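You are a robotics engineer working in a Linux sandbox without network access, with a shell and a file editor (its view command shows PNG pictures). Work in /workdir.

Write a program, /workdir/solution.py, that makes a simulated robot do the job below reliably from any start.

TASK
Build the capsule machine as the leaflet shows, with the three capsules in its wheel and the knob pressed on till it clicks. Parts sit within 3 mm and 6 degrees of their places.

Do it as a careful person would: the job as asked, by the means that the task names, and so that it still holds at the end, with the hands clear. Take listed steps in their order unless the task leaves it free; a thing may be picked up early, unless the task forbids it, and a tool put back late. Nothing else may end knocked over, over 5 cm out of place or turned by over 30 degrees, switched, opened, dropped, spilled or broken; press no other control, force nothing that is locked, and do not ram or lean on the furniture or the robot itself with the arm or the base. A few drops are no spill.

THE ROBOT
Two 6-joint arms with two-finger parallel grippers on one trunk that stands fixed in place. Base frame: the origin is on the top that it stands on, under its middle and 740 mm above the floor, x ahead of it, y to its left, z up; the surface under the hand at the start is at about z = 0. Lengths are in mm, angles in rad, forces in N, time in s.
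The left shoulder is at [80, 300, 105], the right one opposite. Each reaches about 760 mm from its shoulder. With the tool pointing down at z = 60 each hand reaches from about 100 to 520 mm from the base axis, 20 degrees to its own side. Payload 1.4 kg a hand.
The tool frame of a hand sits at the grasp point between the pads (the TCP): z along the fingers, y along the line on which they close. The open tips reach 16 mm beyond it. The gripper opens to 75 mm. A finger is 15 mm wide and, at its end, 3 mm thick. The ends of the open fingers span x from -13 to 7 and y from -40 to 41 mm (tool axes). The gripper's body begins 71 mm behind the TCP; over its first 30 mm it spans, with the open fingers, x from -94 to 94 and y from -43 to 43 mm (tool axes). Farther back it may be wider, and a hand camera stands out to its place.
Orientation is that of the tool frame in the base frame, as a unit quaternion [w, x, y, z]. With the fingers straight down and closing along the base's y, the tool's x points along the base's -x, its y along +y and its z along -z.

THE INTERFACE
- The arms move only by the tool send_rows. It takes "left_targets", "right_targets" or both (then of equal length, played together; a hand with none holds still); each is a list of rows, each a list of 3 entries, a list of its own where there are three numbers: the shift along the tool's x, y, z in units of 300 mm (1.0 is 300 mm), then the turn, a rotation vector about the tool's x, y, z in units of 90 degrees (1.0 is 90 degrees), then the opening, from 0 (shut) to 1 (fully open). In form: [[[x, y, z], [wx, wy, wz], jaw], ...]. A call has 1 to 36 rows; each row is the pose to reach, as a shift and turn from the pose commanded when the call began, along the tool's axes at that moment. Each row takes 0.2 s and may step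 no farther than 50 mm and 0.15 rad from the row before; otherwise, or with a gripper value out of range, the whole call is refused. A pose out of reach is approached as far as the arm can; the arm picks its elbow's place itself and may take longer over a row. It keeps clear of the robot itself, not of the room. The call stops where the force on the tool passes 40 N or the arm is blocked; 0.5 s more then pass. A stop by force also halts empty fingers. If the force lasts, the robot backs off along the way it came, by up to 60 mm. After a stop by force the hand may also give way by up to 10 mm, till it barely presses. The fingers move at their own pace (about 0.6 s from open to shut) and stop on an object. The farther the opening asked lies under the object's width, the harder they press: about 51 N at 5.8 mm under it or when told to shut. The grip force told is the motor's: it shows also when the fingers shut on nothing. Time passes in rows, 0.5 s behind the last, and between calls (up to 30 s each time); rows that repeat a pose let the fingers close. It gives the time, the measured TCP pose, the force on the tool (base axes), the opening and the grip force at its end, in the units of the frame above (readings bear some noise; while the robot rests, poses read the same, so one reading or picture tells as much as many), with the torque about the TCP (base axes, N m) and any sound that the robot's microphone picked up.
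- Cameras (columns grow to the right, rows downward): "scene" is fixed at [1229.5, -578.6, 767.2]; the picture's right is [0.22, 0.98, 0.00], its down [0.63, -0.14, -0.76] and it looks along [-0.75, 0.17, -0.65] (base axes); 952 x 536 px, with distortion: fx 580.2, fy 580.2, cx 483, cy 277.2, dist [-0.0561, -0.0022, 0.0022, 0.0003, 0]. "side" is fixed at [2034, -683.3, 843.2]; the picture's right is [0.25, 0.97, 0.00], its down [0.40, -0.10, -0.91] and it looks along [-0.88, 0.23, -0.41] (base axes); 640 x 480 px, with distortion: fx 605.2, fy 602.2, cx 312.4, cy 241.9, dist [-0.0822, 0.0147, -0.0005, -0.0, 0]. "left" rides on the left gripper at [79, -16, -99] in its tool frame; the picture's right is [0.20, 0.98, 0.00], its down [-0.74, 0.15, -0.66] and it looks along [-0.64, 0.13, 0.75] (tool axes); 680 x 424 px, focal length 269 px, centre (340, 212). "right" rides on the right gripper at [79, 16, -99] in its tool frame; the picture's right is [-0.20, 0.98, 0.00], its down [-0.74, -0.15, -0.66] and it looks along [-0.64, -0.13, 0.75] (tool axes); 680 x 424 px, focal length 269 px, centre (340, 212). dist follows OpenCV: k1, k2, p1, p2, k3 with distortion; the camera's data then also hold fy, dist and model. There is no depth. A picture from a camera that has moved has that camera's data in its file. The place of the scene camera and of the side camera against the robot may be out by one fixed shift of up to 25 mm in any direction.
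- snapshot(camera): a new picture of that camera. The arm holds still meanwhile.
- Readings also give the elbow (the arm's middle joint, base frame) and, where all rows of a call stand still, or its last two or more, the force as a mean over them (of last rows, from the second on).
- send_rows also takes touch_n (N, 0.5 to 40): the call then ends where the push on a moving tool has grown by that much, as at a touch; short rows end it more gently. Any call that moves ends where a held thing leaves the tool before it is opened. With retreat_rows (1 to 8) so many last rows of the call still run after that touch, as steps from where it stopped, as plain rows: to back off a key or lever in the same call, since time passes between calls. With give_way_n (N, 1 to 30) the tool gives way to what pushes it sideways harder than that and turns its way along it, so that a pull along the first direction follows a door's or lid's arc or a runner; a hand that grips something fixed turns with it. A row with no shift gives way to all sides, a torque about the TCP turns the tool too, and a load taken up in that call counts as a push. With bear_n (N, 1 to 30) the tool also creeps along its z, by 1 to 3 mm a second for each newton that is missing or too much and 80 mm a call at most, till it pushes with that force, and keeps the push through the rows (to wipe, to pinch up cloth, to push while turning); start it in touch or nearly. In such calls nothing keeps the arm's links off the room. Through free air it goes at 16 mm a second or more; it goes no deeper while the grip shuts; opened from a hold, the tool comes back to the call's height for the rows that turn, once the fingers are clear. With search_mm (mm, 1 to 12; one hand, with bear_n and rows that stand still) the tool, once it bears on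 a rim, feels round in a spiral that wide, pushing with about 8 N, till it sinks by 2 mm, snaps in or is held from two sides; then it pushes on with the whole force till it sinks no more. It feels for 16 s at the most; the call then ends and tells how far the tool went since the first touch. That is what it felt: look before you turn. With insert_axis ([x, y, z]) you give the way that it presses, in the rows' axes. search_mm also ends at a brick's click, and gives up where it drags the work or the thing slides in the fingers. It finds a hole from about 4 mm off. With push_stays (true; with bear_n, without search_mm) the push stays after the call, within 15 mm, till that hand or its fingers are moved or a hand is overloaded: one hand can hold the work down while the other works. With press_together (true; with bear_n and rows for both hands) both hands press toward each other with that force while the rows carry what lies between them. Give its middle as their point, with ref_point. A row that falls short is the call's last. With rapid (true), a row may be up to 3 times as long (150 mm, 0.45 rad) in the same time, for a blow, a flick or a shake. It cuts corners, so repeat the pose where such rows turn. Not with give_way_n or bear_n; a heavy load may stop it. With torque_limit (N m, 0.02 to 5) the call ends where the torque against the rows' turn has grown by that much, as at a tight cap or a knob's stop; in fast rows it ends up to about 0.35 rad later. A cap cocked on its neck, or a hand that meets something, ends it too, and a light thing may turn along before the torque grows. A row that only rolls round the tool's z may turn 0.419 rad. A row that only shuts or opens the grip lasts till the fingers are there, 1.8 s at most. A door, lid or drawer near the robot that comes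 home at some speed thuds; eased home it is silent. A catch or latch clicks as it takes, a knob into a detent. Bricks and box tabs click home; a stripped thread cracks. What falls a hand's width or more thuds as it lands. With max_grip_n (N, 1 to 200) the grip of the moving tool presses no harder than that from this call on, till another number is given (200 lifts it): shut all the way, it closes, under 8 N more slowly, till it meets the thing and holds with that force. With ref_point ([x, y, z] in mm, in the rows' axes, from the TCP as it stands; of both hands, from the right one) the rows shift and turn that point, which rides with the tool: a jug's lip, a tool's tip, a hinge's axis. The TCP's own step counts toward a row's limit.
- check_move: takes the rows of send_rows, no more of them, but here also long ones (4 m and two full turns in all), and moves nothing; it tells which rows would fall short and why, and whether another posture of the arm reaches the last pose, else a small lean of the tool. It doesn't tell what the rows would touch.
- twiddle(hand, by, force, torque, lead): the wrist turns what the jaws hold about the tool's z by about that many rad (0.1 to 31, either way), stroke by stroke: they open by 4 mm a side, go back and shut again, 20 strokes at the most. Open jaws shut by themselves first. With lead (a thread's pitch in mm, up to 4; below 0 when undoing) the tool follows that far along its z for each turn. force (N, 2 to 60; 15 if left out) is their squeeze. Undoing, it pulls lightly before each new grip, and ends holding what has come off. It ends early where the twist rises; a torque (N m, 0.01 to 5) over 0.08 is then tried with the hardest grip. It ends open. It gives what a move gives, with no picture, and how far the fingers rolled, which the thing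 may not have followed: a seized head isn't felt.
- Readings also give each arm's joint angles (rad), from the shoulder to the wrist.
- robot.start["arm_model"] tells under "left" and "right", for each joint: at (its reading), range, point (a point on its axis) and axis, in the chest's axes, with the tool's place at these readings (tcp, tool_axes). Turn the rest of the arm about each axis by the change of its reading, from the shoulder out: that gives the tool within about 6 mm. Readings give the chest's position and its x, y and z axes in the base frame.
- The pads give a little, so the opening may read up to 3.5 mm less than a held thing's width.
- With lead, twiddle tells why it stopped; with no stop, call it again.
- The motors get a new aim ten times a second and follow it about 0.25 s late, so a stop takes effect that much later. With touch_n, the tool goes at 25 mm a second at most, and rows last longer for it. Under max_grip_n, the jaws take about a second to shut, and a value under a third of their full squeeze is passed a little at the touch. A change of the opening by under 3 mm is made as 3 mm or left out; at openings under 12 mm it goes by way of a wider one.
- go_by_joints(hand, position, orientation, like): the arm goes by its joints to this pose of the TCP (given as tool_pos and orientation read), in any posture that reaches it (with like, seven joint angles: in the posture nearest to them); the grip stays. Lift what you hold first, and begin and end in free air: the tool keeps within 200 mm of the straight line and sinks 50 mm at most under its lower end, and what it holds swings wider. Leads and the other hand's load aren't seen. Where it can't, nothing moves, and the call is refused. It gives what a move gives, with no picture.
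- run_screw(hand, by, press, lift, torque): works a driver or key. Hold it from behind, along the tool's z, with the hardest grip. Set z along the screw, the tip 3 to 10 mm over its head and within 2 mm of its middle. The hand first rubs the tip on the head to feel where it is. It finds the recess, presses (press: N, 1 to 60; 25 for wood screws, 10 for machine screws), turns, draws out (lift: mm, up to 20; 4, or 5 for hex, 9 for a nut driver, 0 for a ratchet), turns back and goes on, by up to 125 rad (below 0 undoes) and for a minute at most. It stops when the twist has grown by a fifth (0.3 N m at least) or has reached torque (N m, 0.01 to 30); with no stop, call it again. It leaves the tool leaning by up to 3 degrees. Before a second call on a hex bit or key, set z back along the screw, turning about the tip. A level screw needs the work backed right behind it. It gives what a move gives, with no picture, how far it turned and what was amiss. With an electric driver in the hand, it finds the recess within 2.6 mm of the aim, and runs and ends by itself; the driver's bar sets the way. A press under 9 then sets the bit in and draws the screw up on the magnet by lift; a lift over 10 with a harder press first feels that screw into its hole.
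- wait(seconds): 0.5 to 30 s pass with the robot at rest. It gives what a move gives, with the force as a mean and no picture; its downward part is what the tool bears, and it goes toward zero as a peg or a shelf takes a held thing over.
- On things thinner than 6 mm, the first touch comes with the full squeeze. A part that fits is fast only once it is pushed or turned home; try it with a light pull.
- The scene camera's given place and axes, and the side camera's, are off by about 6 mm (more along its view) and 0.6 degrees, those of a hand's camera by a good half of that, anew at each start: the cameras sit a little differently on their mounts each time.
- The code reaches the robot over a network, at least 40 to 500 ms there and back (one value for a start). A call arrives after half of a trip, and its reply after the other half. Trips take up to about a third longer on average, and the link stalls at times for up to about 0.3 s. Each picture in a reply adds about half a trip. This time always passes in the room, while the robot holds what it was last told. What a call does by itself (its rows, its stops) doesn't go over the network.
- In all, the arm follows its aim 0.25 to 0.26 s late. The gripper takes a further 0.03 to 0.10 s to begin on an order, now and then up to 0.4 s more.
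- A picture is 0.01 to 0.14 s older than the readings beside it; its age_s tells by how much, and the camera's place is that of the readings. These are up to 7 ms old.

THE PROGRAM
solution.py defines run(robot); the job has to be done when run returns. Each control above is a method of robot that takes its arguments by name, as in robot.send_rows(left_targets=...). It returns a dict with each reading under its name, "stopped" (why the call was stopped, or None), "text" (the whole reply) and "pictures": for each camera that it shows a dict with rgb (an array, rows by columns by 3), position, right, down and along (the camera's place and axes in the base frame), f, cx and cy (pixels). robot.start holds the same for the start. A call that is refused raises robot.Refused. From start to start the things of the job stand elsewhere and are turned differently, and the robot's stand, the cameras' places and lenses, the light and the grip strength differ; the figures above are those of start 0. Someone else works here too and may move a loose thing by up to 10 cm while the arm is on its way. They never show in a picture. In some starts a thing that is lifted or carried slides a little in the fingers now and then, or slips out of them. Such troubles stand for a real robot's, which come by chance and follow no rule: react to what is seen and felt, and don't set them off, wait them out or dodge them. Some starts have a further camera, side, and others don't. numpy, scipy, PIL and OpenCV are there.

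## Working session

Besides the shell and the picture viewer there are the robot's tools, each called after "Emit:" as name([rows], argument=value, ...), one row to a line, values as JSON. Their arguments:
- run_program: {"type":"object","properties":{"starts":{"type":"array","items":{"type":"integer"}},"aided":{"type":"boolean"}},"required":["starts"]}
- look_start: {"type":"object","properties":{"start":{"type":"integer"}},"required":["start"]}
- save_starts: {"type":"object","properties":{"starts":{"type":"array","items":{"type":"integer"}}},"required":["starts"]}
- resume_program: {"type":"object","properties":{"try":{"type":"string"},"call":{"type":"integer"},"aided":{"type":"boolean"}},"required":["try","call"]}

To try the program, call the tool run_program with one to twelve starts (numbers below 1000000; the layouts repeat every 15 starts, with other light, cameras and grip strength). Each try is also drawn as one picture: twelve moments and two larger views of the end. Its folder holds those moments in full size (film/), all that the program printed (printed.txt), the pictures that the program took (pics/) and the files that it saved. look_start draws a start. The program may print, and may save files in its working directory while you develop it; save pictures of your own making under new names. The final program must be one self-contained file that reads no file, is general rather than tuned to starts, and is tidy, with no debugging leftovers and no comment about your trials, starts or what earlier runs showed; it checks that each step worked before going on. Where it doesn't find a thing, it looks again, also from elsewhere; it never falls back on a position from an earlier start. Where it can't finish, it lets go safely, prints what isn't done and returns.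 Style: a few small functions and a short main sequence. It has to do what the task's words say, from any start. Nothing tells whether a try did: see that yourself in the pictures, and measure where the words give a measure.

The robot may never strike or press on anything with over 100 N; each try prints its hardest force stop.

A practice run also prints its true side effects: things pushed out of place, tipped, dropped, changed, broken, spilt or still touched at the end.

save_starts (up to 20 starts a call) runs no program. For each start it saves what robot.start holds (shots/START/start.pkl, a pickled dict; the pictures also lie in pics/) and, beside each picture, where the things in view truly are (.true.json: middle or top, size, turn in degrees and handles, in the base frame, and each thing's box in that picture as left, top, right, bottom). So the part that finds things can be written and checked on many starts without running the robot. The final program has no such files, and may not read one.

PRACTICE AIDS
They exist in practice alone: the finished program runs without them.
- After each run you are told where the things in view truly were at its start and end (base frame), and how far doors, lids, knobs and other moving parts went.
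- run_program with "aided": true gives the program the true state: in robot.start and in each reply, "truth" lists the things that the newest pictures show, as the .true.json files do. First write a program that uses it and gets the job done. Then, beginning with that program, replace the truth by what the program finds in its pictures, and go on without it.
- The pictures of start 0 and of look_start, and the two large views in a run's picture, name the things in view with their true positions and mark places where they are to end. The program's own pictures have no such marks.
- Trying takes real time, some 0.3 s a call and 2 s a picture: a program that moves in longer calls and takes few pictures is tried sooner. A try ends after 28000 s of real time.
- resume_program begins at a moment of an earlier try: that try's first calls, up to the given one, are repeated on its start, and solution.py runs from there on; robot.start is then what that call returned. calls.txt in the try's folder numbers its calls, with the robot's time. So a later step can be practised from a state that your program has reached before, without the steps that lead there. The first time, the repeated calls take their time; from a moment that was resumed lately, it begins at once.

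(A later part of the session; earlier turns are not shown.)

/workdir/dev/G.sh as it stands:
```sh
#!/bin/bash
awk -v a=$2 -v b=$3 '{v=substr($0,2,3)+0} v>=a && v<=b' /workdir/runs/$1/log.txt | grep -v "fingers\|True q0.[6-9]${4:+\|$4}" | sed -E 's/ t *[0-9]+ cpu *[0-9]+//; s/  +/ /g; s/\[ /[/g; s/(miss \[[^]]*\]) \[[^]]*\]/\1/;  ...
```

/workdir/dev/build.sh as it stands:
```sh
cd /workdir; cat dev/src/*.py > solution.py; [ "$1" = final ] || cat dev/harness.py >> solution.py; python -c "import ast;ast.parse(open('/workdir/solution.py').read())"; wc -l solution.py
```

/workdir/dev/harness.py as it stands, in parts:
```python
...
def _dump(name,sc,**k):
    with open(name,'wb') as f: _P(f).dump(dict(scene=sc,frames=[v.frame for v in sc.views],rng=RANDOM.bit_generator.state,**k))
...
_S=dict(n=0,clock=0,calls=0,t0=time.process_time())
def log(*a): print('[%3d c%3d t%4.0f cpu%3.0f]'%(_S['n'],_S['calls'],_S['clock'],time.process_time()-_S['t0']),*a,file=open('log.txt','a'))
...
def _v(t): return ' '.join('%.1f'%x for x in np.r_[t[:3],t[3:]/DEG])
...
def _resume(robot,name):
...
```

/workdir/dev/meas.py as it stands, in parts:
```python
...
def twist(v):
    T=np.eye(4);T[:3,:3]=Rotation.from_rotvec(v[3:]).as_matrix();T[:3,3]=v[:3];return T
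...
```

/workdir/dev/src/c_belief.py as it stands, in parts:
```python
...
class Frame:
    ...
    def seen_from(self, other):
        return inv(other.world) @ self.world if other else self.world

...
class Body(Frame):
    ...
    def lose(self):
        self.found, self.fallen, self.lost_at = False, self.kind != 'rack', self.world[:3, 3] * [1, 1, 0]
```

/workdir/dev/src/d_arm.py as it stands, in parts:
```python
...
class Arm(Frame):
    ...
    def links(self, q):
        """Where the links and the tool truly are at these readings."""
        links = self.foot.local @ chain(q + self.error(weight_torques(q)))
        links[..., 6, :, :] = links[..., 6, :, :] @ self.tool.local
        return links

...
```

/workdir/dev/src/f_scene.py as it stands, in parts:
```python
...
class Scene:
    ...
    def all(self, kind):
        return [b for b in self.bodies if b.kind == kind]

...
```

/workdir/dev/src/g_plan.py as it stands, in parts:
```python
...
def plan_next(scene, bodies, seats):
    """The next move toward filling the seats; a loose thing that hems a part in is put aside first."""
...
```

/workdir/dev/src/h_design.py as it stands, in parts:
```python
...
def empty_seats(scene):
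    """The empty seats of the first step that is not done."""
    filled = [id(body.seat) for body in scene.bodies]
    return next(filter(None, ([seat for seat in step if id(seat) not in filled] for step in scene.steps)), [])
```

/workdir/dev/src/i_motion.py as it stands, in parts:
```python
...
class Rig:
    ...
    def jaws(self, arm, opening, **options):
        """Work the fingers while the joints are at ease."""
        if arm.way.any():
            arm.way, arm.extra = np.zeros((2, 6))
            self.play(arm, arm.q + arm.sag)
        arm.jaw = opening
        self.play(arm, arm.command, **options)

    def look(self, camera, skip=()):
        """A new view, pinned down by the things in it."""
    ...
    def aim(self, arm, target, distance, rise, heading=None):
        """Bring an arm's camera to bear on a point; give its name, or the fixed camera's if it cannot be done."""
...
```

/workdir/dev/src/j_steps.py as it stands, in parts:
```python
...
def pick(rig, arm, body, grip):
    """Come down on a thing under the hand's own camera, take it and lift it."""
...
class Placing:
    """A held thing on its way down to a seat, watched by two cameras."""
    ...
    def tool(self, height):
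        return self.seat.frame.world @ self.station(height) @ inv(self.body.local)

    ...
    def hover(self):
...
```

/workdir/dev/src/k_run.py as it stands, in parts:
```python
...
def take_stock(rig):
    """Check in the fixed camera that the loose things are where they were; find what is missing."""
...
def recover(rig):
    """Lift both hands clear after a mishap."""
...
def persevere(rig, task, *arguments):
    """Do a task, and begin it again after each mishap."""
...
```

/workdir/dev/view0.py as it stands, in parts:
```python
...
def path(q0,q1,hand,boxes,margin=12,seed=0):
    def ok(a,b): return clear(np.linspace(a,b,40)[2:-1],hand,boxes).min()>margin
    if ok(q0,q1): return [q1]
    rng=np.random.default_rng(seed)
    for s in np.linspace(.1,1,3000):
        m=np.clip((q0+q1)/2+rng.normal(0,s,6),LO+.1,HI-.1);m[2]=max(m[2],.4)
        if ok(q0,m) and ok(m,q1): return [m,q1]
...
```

```bash
cd /workdir && for f in runs/026_start65 runs/034_start185 runs/036_start204 runs/036_start208 runs/037_start207; do grep -v "fit v\|fingers\|view" $f/log.txt | grep -B4 -A1 "TROUBLE.*lost its load" | sed -E 's/ cpu *[0-9]+//; s/ miss.*//; s/  +/ /g' | cut -c1-210; echo; done; grep -l "left the tool" runs/*/log.txt
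```

```text
[ 74 c277 t 393] move r 4 to [ 709. -632. 104.]
[ 74 c278 t 394] move r 4 to [ 709. -632. 104.]
[ 74 c280 t 396] GRASP off 2.8 -1.5 0.8 0.1 0.1 -0.0 -> 3.4 -0.1 0.6 0.2 0.2 -0.4 open 14.5 55.9
[ 74 c281 t 399] said ['stopped in row 12 (right hand): the held thing left the tool; the commanded pose is now the measured one']
[ 74 c282 t 400] TROUBLE the right hand has lost its load
[ 74 c283 t 401] move r 30 to [ 709. -632. 172.]
--
[303 c1112 t1528] move r 2 to [ 646. -292. 22.]
[303 c1114 t1531] GRASP off 0.0 -0.2 -0.5 0.0 -0.0 -0.1 -> -2.5 -0.2 -1.2 0.2 -0.4 -0.1 open 31.0 56.1
[303 c1115 t1534] move r 45 to [ 646. -293. 70.]
[304 c1117 t1538] said ['stopped in row 9 (right hand): the held thing left the tool; the commanded pose is now the measured one']
[304 c1118 t1539] TROUBLE the right hand has lost its load
[304 c1119 t1540] move r 30 to [ 632. -191. 173.]

[173 c610 t1017] move r 3 to [128. 6. 78.]
[173 c611 t1018] move r 2 to [128. 6. 78.]
[174 c614 t1021] GRASP off 0.2 0.3 -0.2 -0.0 0.1 0.1 -> 0.5 0.1 0.3 -0.4 0.2 0.2 open 21.1 55.3
[174 c615 t1024] said ['stopped in row 10 (right hand): the held thing left the tool; the commanded pose is now the measured one']
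[174 c616 t1025] TROUBLE the right hand has lost its load
[174 c617 t1027] move r 30 to [127. 6. 153.]

[321 c1101 t1556] move r 2 to [ 539. -220. 22.]
[321 c1103 t1559] GRASP off -1.3 0.3 0.2 -0.1 -0.3 0.2 -> -2.5 0.1 -0.1 -0.1 -0.6 0.1 open 30.2 56.1
[321 c1104 t1562] move r 45 to [ 541. -220. 69.]
[322 c1106 t1564] said ['stopped in row 8 (right hand): the held thing left the tool; the commanded pose is now the measured one']
[322 c1107 t1565] TROUBLE the right hand has lost its load
[322 c1108 t1567] move r 30 to [ 488. -156. 190.]

[294 c1027 t1458] move r 2 to [ 233. -123. 76.]
[295 c1030 t1460] GRASP off 0.1 0.7 0.4 -0.1 -0.1 0.4 -> 0.1 0.0 0.3 -0.1 -0.3 0.1 open 3.3 50.3
[295 c1031 t1463] move r 45 to [ 233. -123. 121.]
[296 c1033 t1466] said ['stopped in row 9 (right hand): the held thing left the tool; the commanded pose is now the measured one']
[296 c1034 t1466] TROUBLE the right hand has lost its load
[296 c1035 t1468] move r 30 to [269. -94. 179.]

[ 81 c282 t 420] move r 12 to [ 420. -502. 25.]
[ 81 c283 t 421] move r 2 to [ 420. -502. 25.]
[ 82 c286 t 423] GRASP off 0.7 0.2 -0.3 0.1 -0.0 0.0 -> 1.2 -0.0 -0.4 0.0 0.1 -0.1 open 23.1 59.9
[ 82 c287 t 426] said ['stopped in row 10 (right hand): the held thing left the tool; the commanded pose is now the measured one']
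[ 82 c288 t 427] TROUBLE the right hand has lost its load
[ 82 c289 t 430] move r 30 to [ 420. -502. 99.]

runs/010_start0/log.txt
runs/015_start6/log.txt
runs/022_start31/log.txt
runs/022_start44/log.txt
runs/025_start31/log.txt
runs/025_start34/log.txt
runs/025_start42/log.txt
runs/025_start44/log.txt
runs/026_start65/log.txt
runs/034_start185/log.txt
runs/036_start204/log.txt
runs/036_start208/log.txt
runs/037_start207/log.txt
```

```bash
cd /workdir && for s in 213 219 221 222 223 224 226 234; do rm -f runs/040_start$s/v*.pkl; rm -rf runs/040_start$s/pics; done; du -sh runs/; cat dev/src/e_vision.py
```

```text
1.3G	runs/


# ---------------------------------------------------------------- pictures

WOOD = np.array([0.14, -0.27])
HUES = dict(teal=(186, 28, 0.25), blue=(118, 26, 0.1), purple=(56, 26, 0.2), yellow=(-81, 13, 0.5),
            orange=(-56, 15, 0.41), red=(-5, 24, 0.42), pink=(10, 28, 0.17))
PALE = dict(ivory=(0.21, 1.1), snow=(0.1, 1.16))


def soft_step(value):
    return np.clip(value + 0.5, 0, 1)


def likeness(tone, colour):
    """How much tones (log red/green, log blue/green, brightness) look like a colour, from 0 to 1."""
    a, b, bright = np.moveaxis(tone, -1, 0)
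    strength = np.hypot(a, b)
    if colour in PALE:
        most, least = PALE[colour]
        return soft_step((most - strength) / (0.35 * most)) * soft_step((bright - least) / 0.2)
    if colour == 'white':
        return np.maximum(likeness(tone, 'snow'), likeness(tone, 'pink') * soft_step((bright - 0.75) / 0.2))
    if colour == 'dark':
        return soft_step((0.62 - bright) / 0.15)
    if colour == 'glass':
        green = soft_step((0.1 - np.abs(a + 0.02)) / 0.04) * soft_step((0.09 - np.abs(b + 0.18)) / 0.04)
        return np.maximum(green, 0.55 * soft_step((0.88 - bright) / 0.1))
    hue, width, least = HUES[colour]
    off = np.abs((np.arctan2(b, a) / DEG - hue + 180) % 360 - 180)
    return soft_step((width - off) / 8) * soft_step((strength - least) / (0.3 * least))


def grooved_metal(tone):
    """Where a picture is paler or much darker than its surroundings, as on the posts' faces and in their grooves."""
    tone = tone.copy()
    tone[..., 2] /= cv2.medianBlur(np.clip(100 * tone[..., 2], 60, 255).astype(np.uint8), 51) / 100
    return cv2.dilate(np.maximum(likeness(tone, 'ivory'), likeness(tone, 'dark')), np.ones((3, 3)))


def sample(image, pixels):
    flat = pixels.reshape(-1, 2).astype(np.float32)
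    padded = np.pad(flat, ((0, -len(flat) % 1000 or 1000), (0, 0))).reshape(-1, 1000, 2)
    values = cv2.remap(image, padded, None, cv2.INTER_LINEAR, borderMode=cv2.BORDER_REPLICATE)
    return values.reshape(-1, *image.shape[2:])[:len(flat)].reshape(pixels.shape[:-1] + image.shape[2:])


def camera_pose(picture):
    axes = np.array([picture['right'], picture['down'], picture['along']]).T
    return pose(picture['position'], Rotation.from_matrix(axes).as_rotvec())


class View:
    """A picture, the frame it was taken from, and the parts of the robot that stood in it."""

    def __init__(self, camera, picture, frame, arms):
        self.camera, self.frame, self.dist = camera, frame, picture.get('dist')
        self.focal = np.array([picture['f'], picture.get('fy', picture['f'])])
        self.centre = np.array([picture['cx'], picture['cy']]) - 0.5
        self.size = np.array(picture['rgb'].shape[1::-1])
        rgb = picture['rgb'].astype(np.float32)
        log = np.log(cv2.GaussianBlur(rgb, (0, 0), 0.8) + 8)
        self.tone = np.dstack([log[..., 0] - log[..., 1], log[..., 2] - log[..., 1], np.exp(log.mean(2)) - 8])
        self.overexposed = rgb[..., 0] > 251
        self.tone[self.overexposed, 0] += 0.1
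        mix = np.array([[1 / 3, 1 / 3, 1 / 3], [1.2, -1.2, 0], [0, -1.2, 1.2]], np.float32)
        self.contrast = cv2.transform(cv2.GaussianBlur(rgb, (0, 0), 0.6), mix)
        self.grain = float(np.median(norm(self.contrast[::5, 1:] - self.contrast[::5, :-1], axis=2)))
        self.hands, self.balls = [], []
        for arm in arms:
            self.hands += [(f.shape, f.seen_from(frame)) for f in arm.fingers]
            self.hands.append((SHAPES['palm'], arm.tool.seen_from(frame)))
            centres, radii = arm.outline()
            centres = carry(inv(frame.world), centres)
            own = norm(arm.eye.seen_from(frame)[:3, 3]) < 10
            count = LINKS + (0 if own else len(PALM_BALLS))
            self.balls.append(np.c_[centres, radii + 2][:count])
        self.balls = np.vstack(self.balls)

    def covered(self, things):
        """A mask of what these things and the robot cover in the picture."""
        hulls = [carry(T, s.corners) for shape, T in things + self.hands for s in shape.blocks]
        hulls += [ball[:3] + lathe([(ball[3], 0)], sides=12) for ball in self.balls]
        mask = np.zeros(self.size[::-1], np.uint8)
        for points in hulls:
            if points[:, 2].min() > 5:
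                pixels = np.clip(np.rint(self.project(points)), -3000, 3000).astype(np.int32)
                cv2.fillConvexPoly(mask, cv2.convexHull(pixels), 1)
        return cv2.dilate(mask, np.ones((3, 3), np.uint8))

    def balance(self, things, levels):
        """Take out the colour cast and the exposure, going by the bare table in this and earlier pictures."""
        top = carry(inv(self.frame.world), table_grid(12))
        pixels = self.project(top[self.shows(top)])
        wood = sample(self.tone, pixels)[sample(self.covered(things), pixels) == 0]
        if len(wood) > 500:
            guesses = wood[::len(wood) // 100, :2]
            support = (cdist(guesses, wood[:, :2]) < 0.05).sum(1) * np.exp(-8 * norm(guesses - WOOD, axis=1) ** 2)
            usual = np.median(levels, 0)[:2] if len(levels) > 2 else guesses[support.argmax()]
            wood = wood[norm(wood[:, :2] - usual, axis=1) < 0.11]
        if len(wood) > 500:
            levels.append(np.median(wood, 0))
        level = np.median(levels or [np.r_[WOOD, 135]], 0)
        self.tone -= np.r_[level[:2] - WOOD, 0].astype(np.float32)
        self.tone[..., 2] /= levels[-1][2] if len(wood) > 500 else level[2]
        red, blue, _ = self.tone[self.overexposed].T
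        self.tone[self.overexposed, 0] = np.maximum(red, np.clip(-blue / 2, 0, WOOD[0]))

    def project(self, points):
        p = points[..., :2] / np.maximum(points[..., 2:], 1e-3)
        if self.dist is not None:
            k1, k2, p1, p2, k3 = self.dist
            r2 = np.minimum((p * p).sum(-1, keepdims=True), 1.5)
            p = p * (1 + r2 * (k1 + r2 * (k2 + r2 * k3)) + 2 * p @ [[p2], [p1]]) + r2 * [p2, p1]
        return p * self.focal + self.centre

    def shows(self, points):
        pixels = self.project(points)
        return (points[..., 2] > 20) & ((pixels > 3) & (pixels < self.size - 4)).all(-1)

    def cast(self, rays, scene):
        """Depth, normal and colour of the first opaque thing along each ray."""
        along = rays @ self.balls[:, :3].T
        inside = self.balls[:, 3] ** 2 - (self.balls[:, :3] ** 2).sum(1) + along ** 2
        depth = np.where((inside > 0) & (along > 0), along - np.sqrt(np.abs(inside)), np.inf).min(1)
        normal, colour = np.zeros_like(rays), np.full(len(rays), None)
        for shape, T in scene:
            origin, local = -T[:3, 3] @ T[:3, :3], rays @ T[:3, :3]
            if shape.colour == 'glass' or not len(rays_near(origin, local, shape.bounds)):
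                continue
            for solid in shape.solids:
                k = rays_near(origin, local, solid)
                if len(k):
                    t, n = solid.cast(origin, local[k])
                    first = t < depth[k]
                    depth[k[first]], normal[k[first]] = t[first], n[first] @ T[:3, :3].T
                    colour[k[first]] = solid.colour
        return depth, normal, colour

    def outline(self, targets, others, count=500):
        """Visible edge points of the targets, with their normals in the picture and the colours on both sides."""
        rows = []
        for shape, T in targets:
            e = shape.edges
            pitch = max(norm(T[:3, 3]), 100) / self.focal[0] * (2.5 if shape.radius > 30 else 1.6)
            e = e[np.arange(len(e)) * 0.618034 % 1 < e[:, 12] / pitch]
            points, turned = carry(T, e[:, :3]), e[:, 3:12].reshape(-1, 3, 3) @ T[:3, :3].T
            facing = np.einsum('nij,nj->ni', turned, unit(points))
            crease = ((e[:, 6:9] * e[:, 9:12]).sum(1) < 0.87) & (shape.colour != 'glass')
            keep = self.shows(points) & (np.abs(facing[:, 0]) < 0.96) & (crease | (facing[:, 1] * facing[:, 2] < 0))
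            inward = np.sign(np.cross(turned[:, 0], points) @ carry(T, shape.bounds.middle[None])[0])
            rows.append(np.c_[points, turned[:, 0] * np.where(inward < 0, 1, -1)[:, None],
                              np.full(len(e), shape.colour == 'glass')][keep])
        rows = np.vstack(rows)
        rows = rows[np.arange(len(rows)) * 0.414214 % 1 < count / max(len(rows), 1)]
        points, glass = rows[:, :3], rows[:, 6] > 0
        normals = unit(self.project(points + 0.1 * rows[:, 3:6]) - self.project(points))[:, ::-1] * [1, -1]
        aside = np.c_[normals, np.zeros(len(points))] * 1.2 / self.focal[0] * points[:, 2:]
        hits = self.cast(unit(np.vstack([points, points - aside, points + aside])), targets + others)
        depth, normal, colour = (np.reshape(h, (3, len(points)) + h.shape[1:]) for h in hits)
        beyond = np.minimum(depth, 1e5) - norm(points, axis=1)
        touch = 8 * points[:, 2] / self.focal[0] + 1
        real = (colour[1] != colour[2]) | ((normal[1] * normal[2]).sum(1) < 0.85) | (np.ptp(beyond[1:], axis=0) > 2 * touch)
        keep = (beyond[0] > -0.4) & (beyond[1:].min(0) > -touch) & (glass | real & (beyond[1:].min(0) < touch))
        upward = self.frame.world[2, :3]
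        colour[(normal @ upward > 0.9) & (unit(points) @ upward > -0.5)] = 'glare'
        return points[keep], normals[keep], np.where(glass, [['glass'], [None]], colour[1:]).T[keep]

    def edge_profiles(self, points, normals, colours, reach, mercy):
        """Along each normal, in half pixels: the strength and the exact place of the edges there."""
        t = np.arange(-2 * reach - 4, 2 * reach + 5, dtype=np.float32) / 2
        line = self.project(points)[:, None] + normals[:, None] * t[:, None]
        rows = [sample(self.contrast, line + k * normals[:, None, ::-1] * [1, -1]) for k in (-1.2, 0, 1.2)]
        across = norm(np.gradient(sum(rows) / 3, axis=1), axis=2) * 2
        sideways = norm(rows[2] - rows[0], axis=2) / 2.4
        strength = np.maximum(across - self.grain, 0) / (across + 4 + self.grain)
        strength *= across ** 2 / (across ** 2 + 2 * sideways ** 2 + 0.1)
        tone = sample(self.tone, line)
        for colour in set(colours.ravel()) & {*HUES, 'dark', 'snow'}:
            k = np.nonzero((colours == colour).any(1))[0]
            like = likeness(tone[k], colour)
            for side, shift in enumerate((3, -3)):
                beside = np.roll(like, shift, 1)
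                strength[k] *= np.select([colours[k, side, None] == name for name in (colour, 'glare')],
                                         [mercy + (1 - mercy) * beside, 1], 1 - 0.7 * beside)
        shaded = (colours == 'shade') @ [1, -1]
        rising = (np.roll(tone[..., 2], -2, 1) - np.roll(tone[..., 2], 2, 1)) * shaded[:, None]
        strength *= np.where(shaded[:, None], np.clip(rising / 0.08, 0.05, 1), 1)
        k = np.nonzero(colours[:, 0] == 'glass')[0]
        tinge = np.abs(tone[k, :, 0] + 0.1) + 0.4 * np.abs(tone[k, :, 1] + 0.08)
        strength[k] = np.sqrt(strength[k]) * np.clip((np.roll(tinge, -3, 1) - np.roll(tinge, 3, 1)) / 0.06, 0.05, 1)
        before, after = np.roll(across, 1, 1), np.roll(across, -1, 1)
        strength *= (across >= before) & (across > after) & (np.abs(t) <= reach)
        place = t + np.clip(0.25 * (before - after) / np.minimum(before - 2 * across + after, -1e-6), -0.25, 0.25)
        return strength.astype(np.float32), place.astype(np.float32)


def rays_near(origin, rays, solid):
    to = solid.middle - origin
    return np.nonzero(to @ to - (rays @ to) ** 2 < solid.half @ solid.half + 0.1)[0]


class Match:
    """Fits a rigid group of shapes to the edges of a view, from a pose and its covariance."""
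    STRAY = 0.1

    def __init__(self, view, group, others, T, doubt):
        self.view, self.group, self.others, self.start = view, group, others, T
        self.mercy = 0.3 if norm(T[:3, 3]) < 300 else 0.1
        values, vectors = np.linalg.eigh(doubt * 1.5 + np.diag(spread(0.1, 0.05) ** 2))
        self.root = vectors * np.sqrt(np.abs(values))
        self.guess, self.quality, self.count, self.score = np.zeros(6), 0, 0, -np.inf
        for wide in (True, False):
            if not self.linearise(wide):
                return
            self.search() if wide else self.settle()

    @property
    def doubtful(self):
        return self.count >= 20 and (self.quality < 0.62 or self.surprise > 4.5)

    def linearise(self, wide):
        view = self.view
        self.pose = T = self.start @ untwist(self.root @ self.guess)
        points, normals, colours = view.outline([(s, T @ L) for s, L in self.group], self.others, 350 if wide else 700)
        self.count = len(points)
        if self.count < 12:
            return False
        pixels = view.project(points)
        slope = np.stack([((view.project(points + 0.01 * a) - pixels) * normals).sum(1) * 100 for a in T[:3, :3].T], 1)
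        self.slopes = np.c_[slope, np.cross(carry(inv(T), points), slope)]
        self.J = self.slopes @ self.root
        self.blur = np.quantile(norm(self.J, axis=1), 0.8)
        self.reach = int(np.clip(2.5 * self.blur + 3, 4, 60)) if wide else 5
        self.strength, self.place = view.edge_profiles(points, normals, colours, self.reach, self.mercy)
        self.weight = min(1, 60 / self.count)
        return True

    def attraction(self, guesses, width):
        """For each guess and edge point: how well an edge agrees, and how far off it lies."""
        kernel = np.exp(-0.5 * (np.arange(-int(6 * width), int(6 * width) + 1) / 2 / width) ** 2)[None]
        shift = (guesses - self.guess) @ self.J.T
        cell = np.clip(np.rint(2 * shift).astype(int) + 2 * self.reach + 4, 0, 4 * self.reach + 8)
        mass, moment = (cv2.filter2D(m, -1, kernel, borderType=cv2.BORDER_CONSTANT)[np.arange(self.count), cell]
                        for m in (self.strength, self.strength * self.place))
        mass = np.maximum(mass, 1e-4)
        return mass, moment / mass - shift

    def scores(self, guesses, width):
        mass = np.minimum(self.attraction(guesses, width)[0], 1)
        return self.weight * np.log1p(mass / self.STRAY).sum(1) - 0.5 * (guesses ** 2).sum(1)

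    def improve(self, guesses, width):
        mass, off = self.attraction(guesses, width)
        weights = mass / (mass + 3 * self.STRAY) * self.weight / (0.6 * width) ** 2
        normal = (self.J.T * weights[:, None]) @ self.J + np.eye(6)
        return guesses + np.linalg.solve(normal, ((weights * off) @ self.J - guesses)[..., None])[..., 0]

    def search(self):
        width = np.clip(0.25 * self.blur, 1.2, 6)
        guesses = RANDOM.normal(size=(int(np.clip(150 * self.blur, 100, 1500)), 6))
        guesses[0] = 0
        guesses = guesses[np.argsort(-self.scores(guesses, width))[:int(np.clip(6 * self.blur, 6, 40))]]
        for w in np.geomspace(width, 1, 8):
            guesses = self.improve(guesses, w)
        self.guess = guesses[self.scores(guesses, 1).argmax()]

    def settle(self):
        guess = self.guess[None]
        for width in (1.5, 1.2, 1, 0.8, 0.7, 0.7):
            guess = self.improve(guess, width)
        (mass,), (off,) = self.attraction(guess, 0.7)
        weights = mass / (mass + 3 * self.STRAY) * self.weight / 0.5 ** 2
        self.pose = self.start @ untwist(self.root @ guess[0])
        self.information = (self.slopes.T * weights) @ self.slopes
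        self.pull = self.slopes.T @ (weights * off)
        self.quality = np.mean(mass / (mass + self.STRAY))
        self.surprise = norm(guess)
        self.score = self.quality - 0.004 * self.surprise ** 2
```

```bash
cd /workdir && for s in 213 221 222 223 224 226; do echo -n "$s: "; grep "ADVANCE pane" runs/040_start$s/log.txt | sed -E 's/.* c *([0-9]+) t.*/\1/' | tr '\n' ' '; echo; done; cat > dev/hooks_pane.py <<'E'
import json
def drop_test(robot,state,skip,dist,views=True):
    rig=_resume(robot,state);sc=rig.scene
    for _ in range(skip): persevere(rig,advance)
    take_stock(rig);plan=plan_next(sc,[b for b in sc.all('pane') if not b.seat],empty_seats(sc));arm=plan.arm
    pick(rig,arm,plan.body,plan.grip)
    if dist:
        p=Placing(rig,arm,plan.seat,plan.goal);old=rig.follow;T0=arm.tool.world
        class Stop(Exception): pass
        def follow(a,path,*r,**k):
            if a is not arm: return old(a,path,*r,**k)
            far=norm(a.links(path)[:,6,:3,3]-T0[:3,3],axis=1)>dist
            old(a,path[:far.argmax()+1] if far.any() else path,*r,**k)
            if far.any(): raise Stop
        rig.follow=follow
        with contextlib.suppress(Stop): p.hover()
        del rig.follow
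    rig.jaws(arm,12);arm.held.lose();arm.held=None;log('DROPPED',_v(twist(plan.body.seen_from(sc.rack))))
    recover(rig)
    _dump('c%03d.pkl'%_S['calls'],rig.scene,S={k:_S[k] for k in('n','calls','clock')})
    if views:
        rig.look('scene')
        for h in range(4):
            rig.look(rig.aim(sc.arms['right'],plan.body.lost_at,280,65,h*1.57));log('TRUTH',json.dumps([t for t in _S.get('truth',[]) if 'pane' in t['name']]))
    return rig
E
cp dev/hooks_pane.py dev/hooks.py; echo "def dev_run(robot): drop_test(robot,'040_start222/c'+str($(grep -m1 'ADVANCE pane' runs/040_start222/log.txt | sed -E 's/.* c *([0-9]+) t.*/\1/')),0,70)" >> dev/hooks.py; tail -1 dev/hooks.py
```

```text
213: 674 729 790 842 
221: 796 899 955 1011 
222: 717 775 828 888 
223: 777 842 895 946 
224: 725 778 836 891 
226: 820 874 963 1019 
def dev_run(robot): drop_test(robot,'040_start222/c'+str(717),0,70)
```

```bash
cd /workdir && cp dev/hooks_pane.py dev/hooks.py; cat >> dev/hooks.py <<'E'
import glob
def dev_run(robot):
    k=len(glob.glob('/workdir/runs/04[1-9]_start222/film.png'))
    skip,dist=[(0,0),(0,70),(1,50),(2,0),(2,100),(3,60)][k]
    print('case',skip,dist);drop_test(robot,'040_start222/c717',skip,dist)
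E
bash dev/build.sh
```

```text
2227 solution.py
```

Emit:
resume_program(try="040_start222", call=717, aided=true)

```text
start 222: the program ran to its end; ended at 1116 s after 32 calls; force stops 0; side effects: none; picture: runs/041_start222/film.png
truly, at the start (base frame, mm): machine housing middle [323.0, -308.0, 54.0], turned 129.0 degrees; capsule ramp middle [220.0, 100.0, 20.0], turned -164.0 degrees; catch cup middle [398.0, -154.0, 14.0], turned 37.0 degrees; deck plate middle [417.0, -496.0, 14.0], turned 130.0 degrees; dosing wheel middle [546.0, -610.0, 59.0], turned 43.0 degrees; prize capsule middle [656.0, -478.0, 15.0], turned -143.0 degrees; prize capsule middle [713.0, -536.0, 15.0], turned -133.0 degrees; prize capsule middle [684.0, -616.0, 15.0], turned -137.0 degrees; grooved post middle [293.0, -37.0, 47.0], turned 150.0 degrees; window pane middle [260.0, -95.0, 52.0], turned 135.0 degrees; grooved post middle [152.0, -33.0, 47.0], turned 151.0 degrees; window pane middle [225.0, -130.0, 52.0], turned 135.0 degrees; grooved post middle [55.0, -127.0, 47.0], turned 106.0 degrees; window pane middle [189.0, -165.0, 52.0], turned 135.0 degrees; grooved post middle [2.0, -102.0, 47.0], turned 104.0 degrees; window pane middle [153.0, -200.0, 52.0], turned 135.0 degrees
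truly, at the end (base frame, mm): machine housing middle [323.0, -308.0, 54.0], turned 129.0 degrees; capsule ramp middle [334.0, -300.0, 30.0], turned 129.0 degrees; catch cup middle [383.0, -261.0, 20.0], turned 129.0 degrees; deck plate middle [299.0, -326.0, 86.0], turned 129.0 degrees; dosing wheel middle [299.0, -326.0, 139.0], turned 129.0 degrees; prize capsule middle [271.0, -347.0, 95.0], turned -106.0 degrees; prize capsule middle [286.0, -291.0, 95.0], turned -108.0 degrees; prize capsule middle [324.0, -347.0, 95.0], turned -136.0 degrees; grooved post middle [310.0, -232.0, 127.0], turned 129.0 degrees; window pane middle [261.0, -94.0, 52.0], turned 135.0 degrees; grooved post middle [204.0, -316.0, 127.0], turned 39.0 degrees; window pane middle [225.0, -129.0, 52.0], turned 135.0 degrees; grooved post middle [289.0, -423.0, 127.0], turned 39.0 degrees; window pane middle [193.0, -161.0, 51.0], turned 135.0 degrees; grooved post middle [395.0, -338.0, 127.0], turned -51.0 degrees; window pane middle [173.0, -180.0, 51.0], turned 135.0 degrees
case 0 0
```

Emit:
resume_program(try="040_start222", call=717, aided=true)

```text
start 222: the program ran to its end; ended at 1138 s after 38 calls; force stops 0; side effects: none; picture: runs/042_start222/film.png
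truly, at the start (base frame, mm): machine housing middle [323.0, -308.0, 54.0], turned 129.0 degrees; capsule ramp middle [220.0, 100.0, 20.0], turned -164.0 degrees; catch cup middle [398.0, -154.0, 14.0], turned 37.0 degrees; deck plate middle [417.0, -496.0, 14.0], turned 130.0 degrees; dosing wheel middle [546.0, -610.0, 59.0], turned 43.0 degrees; prize capsule middle [656.0, -478.0, 15.0], turned -143.0 degrees; prize capsule middle [713.0, -536.0, 15.0], turned -133.0 degrees; prize capsule middle [684.0, -616.0, 15.0], turned -137.0 degrees; grooved post middle [293.0, -37.0, 47.0], turned 150.0 degrees; window pane middle [260.0, -95.0, 52.0], turned 135.0 degrees; grooved post middle [152.0, -33.0, 47.0], turned 151.0 degrees; window pane middle [225.0, -130.0, 52.0], turned 135.0 degrees; grooved post middle [55.0, -127.0, 47.0], turned 106.0 degrees; window pane middle [189.0, -165.0, 52.0], turned 135.0 degrees; grooved post middle [2.0, -102.0, 47.0], turned 104.0 degrees; window pane middle [153.0, -200.0, 52.0], turned 135.0 degrees
truly, at the end (base frame, mm): machine housing middle [323.0, -308.0, 54.0], turned 129.0 degrees; capsule ramp middle [334.0, -300.0, 30.0], turned 129.0 degrees; catch cup middle [383.0, -261.0, 20.0], turned 129.0 degrees; deck plate middle [299.0, -326.0, 86.0], turned 129.0 degrees; dosing wheel middle [299.0, -326.0, 139.0], turned 129.0 degrees; prize capsule middle [271.0, -347.0, 95.0], turned -106.0 degrees; prize capsule middle [286.0, -291.0, 95.0], turned -108.0 degrees; prize capsule middle [324.0, -347.0, 95.0], turned -136.0 degrees; grooved post middle [310.0, -232.0, 127.0], turned 129.0 degrees; window pane middle [260.0, -95.0, 52.0], turned 135.0 degrees; grooved post middle [204.0, -316.0, 127.0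], turned 39.0 degrees; window pane middle [225.0, -130.0, 52.0], turned 135.0 degrees; grooved post middle [289.0, -423.0, 127.0], turned 39.0 degrees; window pane middle [191.0, -163.0, 52.0], turned 135.0 degrees; grooved post middle [395.0, -338.0, 127.0], turned -51.0 degrees; window pane middle [174.0, -230.0, 24.0], turned 148.0 degrees
case 0 70
```

Emit:
resume_program(try="040_start222", call=717, aided=true)

```text
start 222: the program ran to its end; ended at 1227 s after 94 calls; force stops 0; side effects: none; picture: runs/043_start222/film.png
truly, at the start (base frame, mm): machine housing middle [323.0, -308.0, 54.0], turned 129.0 degrees; capsule ramp middle [220.0, 100.0, 20.0], turned -164.0 degrees; catch cup middle [398.0, -154.0, 14.0], turned 37.0 degrees; deck plate middle [417.0, -496.0, 14.0], turned 130.0 degrees; dosing wheel middle [546.0, -610.0, 59.0], turned 43.0 degrees; prize capsule middle [656.0, -478.0, 15.0], turned -143.0 degrees; prize capsule middle [713.0, -536.0, 15.0], turned -133.0 degrees; prize capsule middle [684.0, -616.0, 15.0], turned -137.0 degrees; grooved post middle [293.0, -37.0, 47.0], turned 150.0 degrees; window pane middle [260.0, -95.0, 52.0], turned 135.0 degrees; grooved post middle [152.0, -33.0, 47.0], turned 151.0 degrees; window pane middle [225.0, -130.0, 52.0], turned 135.0 degrees; grooved post middle [55.0, -127.0, 47.0], turned 106.0 degrees; window pane middle [189.0, -165.0, 52.0], turned 135.0 degrees; grooved post middle [2.0, -102.0, 47.0], turned 104.0 degrees; window pane middle [153.0, -200.0, 52.0], turned 135.0 degrees
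truly, at the end (base frame, mm): machine housing middle [323.0, -308.0, 54.0], turned 129.0 degrees; capsule ramp middle [334.0, -300.0, 30.0], turned 129.0 degrees; catch cup middle [383.0, -261.0, 20.0], turned 129.0 degrees; deck plate middle [299.0, -327.0, 86.0], turned 129.0 degrees; dosing wheel middle [299.0, -326.0, 139.0], turned 129.0 degrees; prize capsule middle [271.0, -347.0, 95.0], turned -106.0 degrees; prize capsule middle [286.0, -291.0, 95.0], turned -108.0 degrees; prize capsule middle [324.0, -347.0, 95.0], turned -136.0 degrees; grooved post middle [310.0, -232.0, 127.0], turned 128.0 degrees; window pane middle [260.0, -95.0, 52.0], turned 135.0 degrees; grooved post middle [204.0, -316.0, 127.0], turned 39.0 degrees; window pane middle [228.0, -127.0, 51.0], turned 135.0 degrees; grooved post middle [289.0, -423.0, 127.0], turned 39.0 degrees; window pane middle [218.0, -144.0, 58.0], turned 135.0 degrees; grooved post middle [395.0, -338.0, 127.0], turned -51.0 degrees; window pane middle [353.0, -285.0, 122.0], turned 128.0 degrees
case 1 50
```

Emit:
resume_program(try="040_start222", call=717, aided=true)

```text
start 222: the program ran to its end; ended at 1313 s after 147 calls; force stops 0; side effects: none; picture: runs/044_start222/film.png
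truly, at the start (base frame, mm): machine housing middle [323.0, -308.0, 54.0], turned 129.0 degrees; capsule ramp middle [220.0, 100.0, 20.0], turned -164.0 degrees; catch cup middle [398.0, -154.0, 14.0], turned 37.0 degrees; deck plate middle [417.0, -496.0, 14.0], turned 130.0 degrees; dosing wheel middle [546.0, -610.0, 59.0], turned 43.0 degrees; prize capsule middle [656.0, -478.0, 15.0], turned -143.0 degrees; prize capsule middle [713.0, -536.0, 15.0], turned -133.0 degrees; prize capsule middle [684.0, -616.0, 15.0], turned -137.0 degrees; grooved post middle [293.0, -37.0, 47.0], turned 150.0 degrees; window pane middle [260.0, -95.0, 52.0], turned 135.0 degrees; grooved post middle [152.0, -33.0, 47.0], turned 151.0 degrees; window pane middle [225.0, -130.0, 52.0], turned 135.0 degrees; grooved post middle [55.0, -127.0, 47.0], turned 106.0 degrees; window pane middle [189.0, -165.0, 52.0], turned 135.0 degrees; grooved post middle [2.0, -102.0, 47.0], turned 104.0 degrees; window pane middle [153.0, -200.0, 52.0], turned 135.0 degrees
truly, at the end (base frame, mm): machine housing middle [323.0, -308.0, 54.0], turned 129.0 degrees; capsule ramp middle [334.0, -300.0, 30.0], turned 129.0 degrees; catch cup middle [383.0, -261.0, 20.0], turned 129.0 degrees; deck plate middle [299.0, -326.0, 86.0], turned 129.0 degrees; dosing wheel middle [299.0, -326.0, 139.0], turned 129.0 degrees; prize capsule middle [271.0, -347.0, 95.0], turned -106.0 degrees; prize capsule middle [286.0, -291.0, 95.0], turned -107.0 degrees; prize capsule middle [324.0, -347.0, 95.0], turned -136.0 degrees; grooved post middle [310.0, -232.0, 127.0], turned 128.0 degrees; window pane middle [264.0, -91.0, 51.0], turned 135.0 degrees; grooved post middle [204.0, -316.0, 127.0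], turned 39.0 degrees; window pane middle [245.0, -112.0, 51.0], turned 135.0 degrees; grooved post middle [289.0, -423.0, 127.0], turned 39.0 degrees; window pane middle [343.0, -380.0, 122.0], turned 39.0 degrees; grooved post middle [395.0, -337.0, 127.0], turned -51.0 degrees; window pane middle [352.0, -285.0, 122.0], turned 129.0 degrees
case 2 0
```

Emit:
resume_program(try="040_start222", call=717, aided=true)

```text
start 222: the program ran to its end; ended at 1316 s after 147 calls; force stops 0; side effects: none; picture: runs/045_start222/film.png
truly, at the start (base frame, mm): machine housing middle [323.0, -308.0, 54.0], turned 129.0 degrees; capsule ramp middle [220.0, 100.0, 20.0], turned -164.0 degrees; catch cup middle [398.0, -154.0, 14.0], turned 37.0 degrees; deck plate middle [417.0, -496.0, 14.0], turned 130.0 degrees; dosing wheel middle [546.0, -610.0, 59.0], turned 43.0 degrees; prize capsule middle [656.0, -478.0, 15.0], turned -143.0 degrees; prize capsule middle [713.0, -536.0, 15.0], turned -133.0 degrees; prize capsule middle [684.0, -616.0, 15.0], turned -137.0 degrees; grooved post middle [293.0, -37.0, 47.0], turned 150.0 degrees; window pane middle [260.0, -95.0, 52.0], turned 135.0 degrees; grooved post middle [152.0, -33.0, 47.0], turned 151.0 degrees; window pane middle [225.0, -130.0, 52.0], turned 135.0 degrees; grooved post middle [55.0, -127.0, 47.0], turned 106.0 degrees; window pane middle [189.0, -165.0, 52.0], turned 135.0 degrees; grooved post middle [2.0, -102.0, 47.0], turned 104.0 degrees; window pane middle [153.0, -200.0, 52.0], turned 135.0 degrees
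truly, at the end (base frame, mm): machine housing middle [323.0, -308.0, 54.0], turned 129.0 degrees; capsule ramp middle [334.0, -300.0, 30.0], turned 129.0 degrees; catch cup middle [383.0, -261.0, 20.0], turned 129.0 degrees; deck plate middle [299.0, -326.0, 86.0], turned 129.0 degrees; dosing wheel middle [299.0, -326.0, 139.0], turned 129.0 degrees; prize capsule middle [271.0, -347.0, 95.0], turned -106.0 degrees; prize capsule middle [286.0, -291.0, 95.0], turned -107.0 degrees; prize capsule middle [324.0, -347.0, 95.0], turned -136.0 degrees; grooved post middle [310.0, -231.0, 127.0], turned 129.0 degrees; window pane middle [263.0, -92.0, 51.0], turned 135.0 degrees; grooved post middle [204.0, -316.0, 127.0], turned 39.0 degrees; window pane middle [225.0, -142.0, 24.0], turned 147.0 degrees; grooved post middle [289.0, -423.0, 127.0], turned 40.0 degrees; window pane middle [342.0, -380.0, 122.0], turned 38.0 degrees; grooved post middle [395.0, -338.0, 127.0], turned -51.0 degrees; window pane middle [353.0, -285.0, 122.0], turned 129.0 degrees
case 2 100
```

Emit:
resume_program(try="040_start222", call=717, aided=true)

```text
start 222: the program ran to its end; ended at 1386 s after 221 calls; force stops 0; side effects: none; picture: runs/046_start222/film.png
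truly, at the start (base frame, mm): machine housing middle [323.0, -308.0, 54.0], turned 129.0 degrees; capsule ramp middle [220.0, 100.0, 20.0], turned -164.0 degrees; catch cup middle [398.0, -154.0, 14.0], turned 37.0 degrees; deck plate middle [417.0, -496.0, 14.0], turned 130.0 degrees; dosing wheel middle [546.0, -610.0, 59.0], turned 43.0 degrees; prize capsule middle [656.0, -478.0, 15.0], turned -143.0 degrees; prize capsule middle [713.0, -536.0, 15.0], turned -133.0 degrees; prize capsule middle [684.0, -616.0, 15.0], turned -137.0 degrees; grooved post middle [293.0, -37.0, 47.0], turned 150.0 degrees; window pane middle [260.0, -95.0, 52.0], turned 135.0 degrees; grooved post middle [152.0, -33.0, 47.0], turned 151.0 degrees; window pane middle [225.0, -130.0, 52.0], turned 135.0 degrees; grooved post middle [55.0, -127.0, 47.0], turned 106.0 degrees; window pane middle [189.0, -165.0, 52.0], turned 135.0 degrees; grooved post middle [2.0, -102.0, 47.0], turned 104.0 degrees; window pane middle [153.0, -200.0, 52.0], turned 135.0 degrees
truly, at the end (base frame, mm): machine housing middle [323.0, -308.0, 54.0], turned 129.0 degrees; capsule ramp middle [334.0, -300.0, 30.0], turned 129.0 degrees; catch cup middle [383.0, -261.0, 20.0], turned 129.0 degrees; deck plate middle [299.0, -327.0, 86.0], turned 129.0 degrees; dosing wheel middle [299.0, -326.0, 139.0], turned 129.0 degrees; prize capsule middle [271.0, -347.0, 95.0], turned -106.0 degrees; prize capsule middle [286.0, -291.0, 95.0], turned -107.0 degrees; prize capsule middle [324.0, -347.0, 95.0], turned -136.0 degrees; grooved post middle [310.0, -232.0, 127.0], turned 129.0 degrees; window pane middle [232.0, -123.0, 24.0], turned 130.0 degrees; grooved post middle [204.0, -317.0, 127.0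], turned 38.0 degrees; window pane middle [247.0, -370.0, 122.0], turned 128.0 degrees; grooved post middle [289.0, -423.0, 127.0], turned 39.0 degrees; window pane middle [342.0, -379.0, 122.0], turned 39.0 degrees; grooved post middle [395.0, -337.0, 127.0], turned -51.0 degrees; window pane middle [352.0, -285.0, 122.0], turned 129.0 degrees
case 3 60
```

```bash
cd /workdir; for r in runs/04[1-6]_start222; do grep DROPPED $r/log.txt | cut -c28-; done; grep -m1 TRUTH runs/041_start222/log.txt | cut -c1-700; python - <<'E'
import cv2,glob,numpy as np
I=[]
for r in sorted(glob.glob('/workdir/runs/04[1-6]_start222')):
    fs=sorted(glob.glob(r+'/pics/*_right.png'))[-4:]
    for f in fs[::2][:2]:
        im=cv2.imread(f)[0:300,140:540];cv2.putText(im,r[-12:-9],(4,20),0,.7,(0,0,255),2);I.append(im)
cv2.imwrite('/workdir/tmp/a.png',np.vstack([np.hstack(I[i:i+4]) for i in range(0,12,4)]))
E
```

```text
PPED -1.0 -77.6 55.5 1.1 -0.0 0.6
PPED -0.3 -32.4 118.7 9.5 -3.3 14.2
PPED 7.6 -2.2 107.0 7.2 -1.3 -0.7
PPED -2.9 25.5 49.6 0.0 -4.6 1.2
PPED 16.7 -16.1 148.0 12.6 11.9 19.4
[232 c744 t1106 cpu  7] TRUTH [{"name": "window pane", "centre": [261.0, -94.0, 52.0], "size": [122.0, 4.0, 83.0], "yaw": 135.0, "tilt": 0, "foot_top_z": [10.0, 93.0]}, {"name": "window pane", "centre": [225.0, -129.0, 52.0], "size": [122.0, 4.0, 83.0], "yaw": 135.0, "tilt": 0, "foot_top_z": [10.0, 93.0]}, {"name": "window pane", "centre": [193.0, -161.0, 51.0], "size": [122.0, 4.0, 83.0], "yaw": 135.0, "tilt": 8, "foot_top_z": [10.0, 93.0]}, {"name": "window pane", "centre": [173.0, -180.0, 51.0], "size": [122.0, 4.0, 83.0], "yaw": 135.0, "tilt": 44, "foot_top_z": [19.0, 82.0]}]
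```

View /workdir/tmp/a.png

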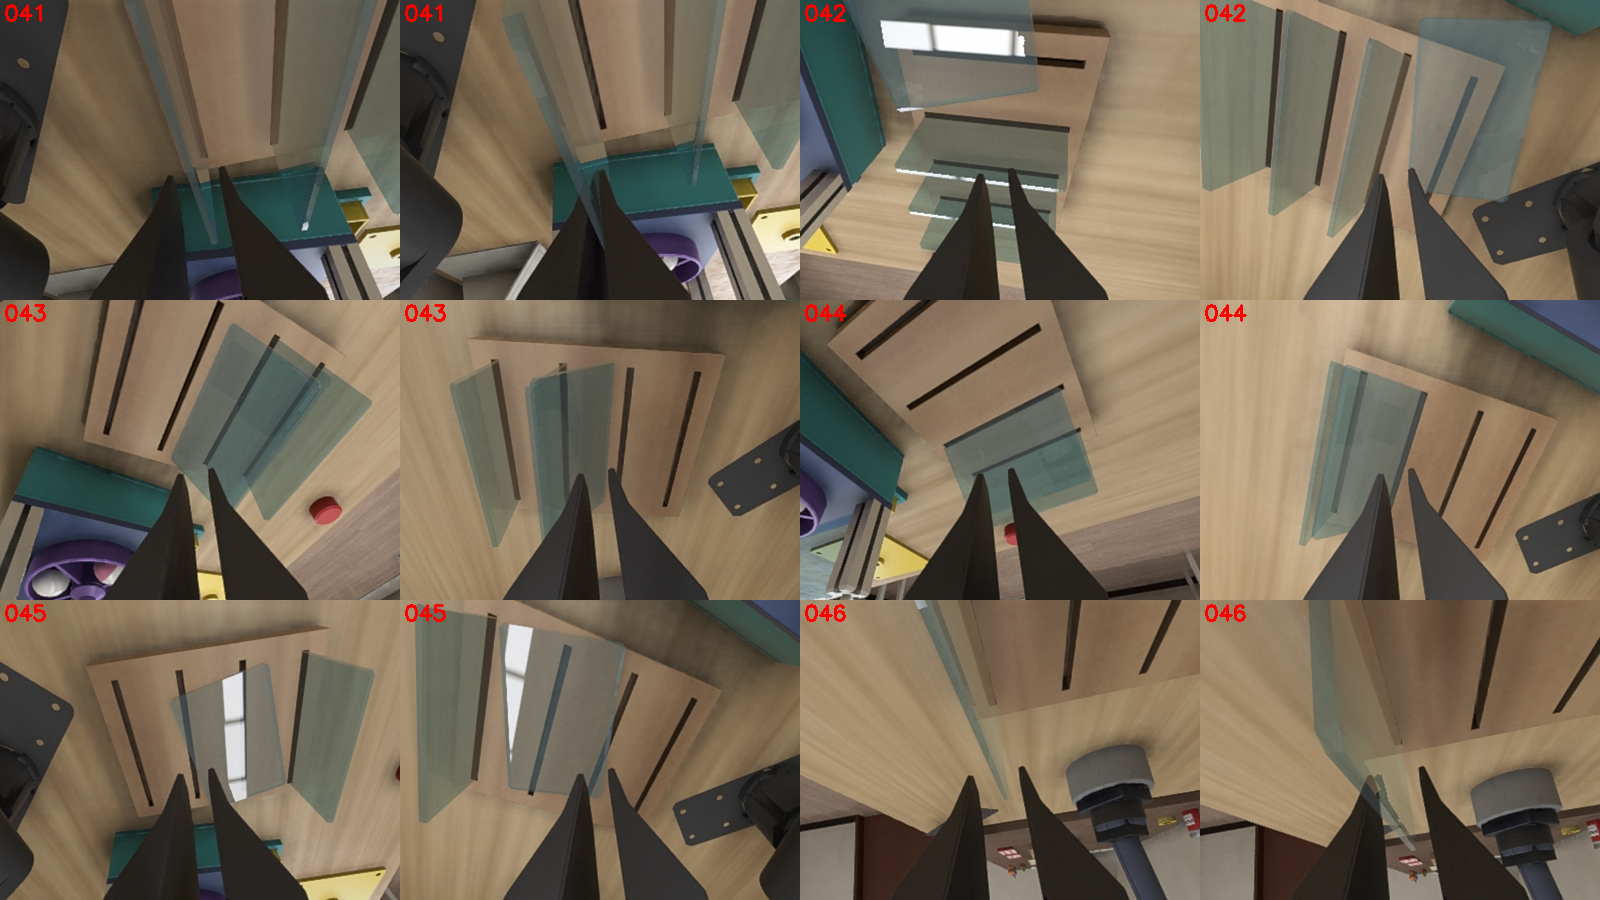

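```bash
cd /workdir && grep -h "TROUBLE\|Error" runs/041_start222/log.txt runs/046_start222/log.txt | cut -c1-150; tail -3 runs/046_start222/log.txt | cut -c1-150; for r in runs/04[1-6]_start222; do echo $r $(ls $r/c*.pkl | tail -1 | xargs basename) $(ls $r/v*.pkl | tail -1| xargs basename) $(tail -1 $r/calls.txt); done; grep "view\|find" runs/036_start208/log.txt | awk '{v=substr($0,2,3)+0} v>=296 && v<=306' | sed -E 's/ t *[0-9]+ cpu *[0-9]+//' | tr '\n' ' '
```

```text
[231 c743 t1106 cpu  7] TROUBLE no place to look from for the right arm
[232 c744 t1106 cpu  7] TROUBLE no place to look from for the right arm
[233 c745 t1106 cpu  7] TROUBLE no place to look from for the right arm
[277 c938 t1386 cpu 25] TROUBLE the right hand has lost its load
<run_path>.Trouble: the right hand has lost its load

[277 c938 t1386 cpu 25] END rss 249
runs/041_start222 c742.pkl v235.pkl 749 1116.0 s snapshot
runs/042_start222 c743.pkl v235.pkl 755 1138.3 s snapshot
runs/043_start222 c800.pkl v252.pkl 811 1226.5 s snapshot
runs/044_start222 c854.pkl v265.pkl 864 1313.1 s snapshot
runs/045_start222 c851.pkl v265.pkl 864 1315.8 s snapshot
runs/046_start222 c854.pkl v277.pkl 938 1385.9 s go_by_joints
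[296 c1032] view right [297 c1040] view scene [298 c1041] view scene [299 c1044] view right [300 c1049] view left [301 c1054] view right [302 c1059] view right [303 c1062] view right [304 c1065] view right [305 c1068] view scene [306 c1071] view left 
```

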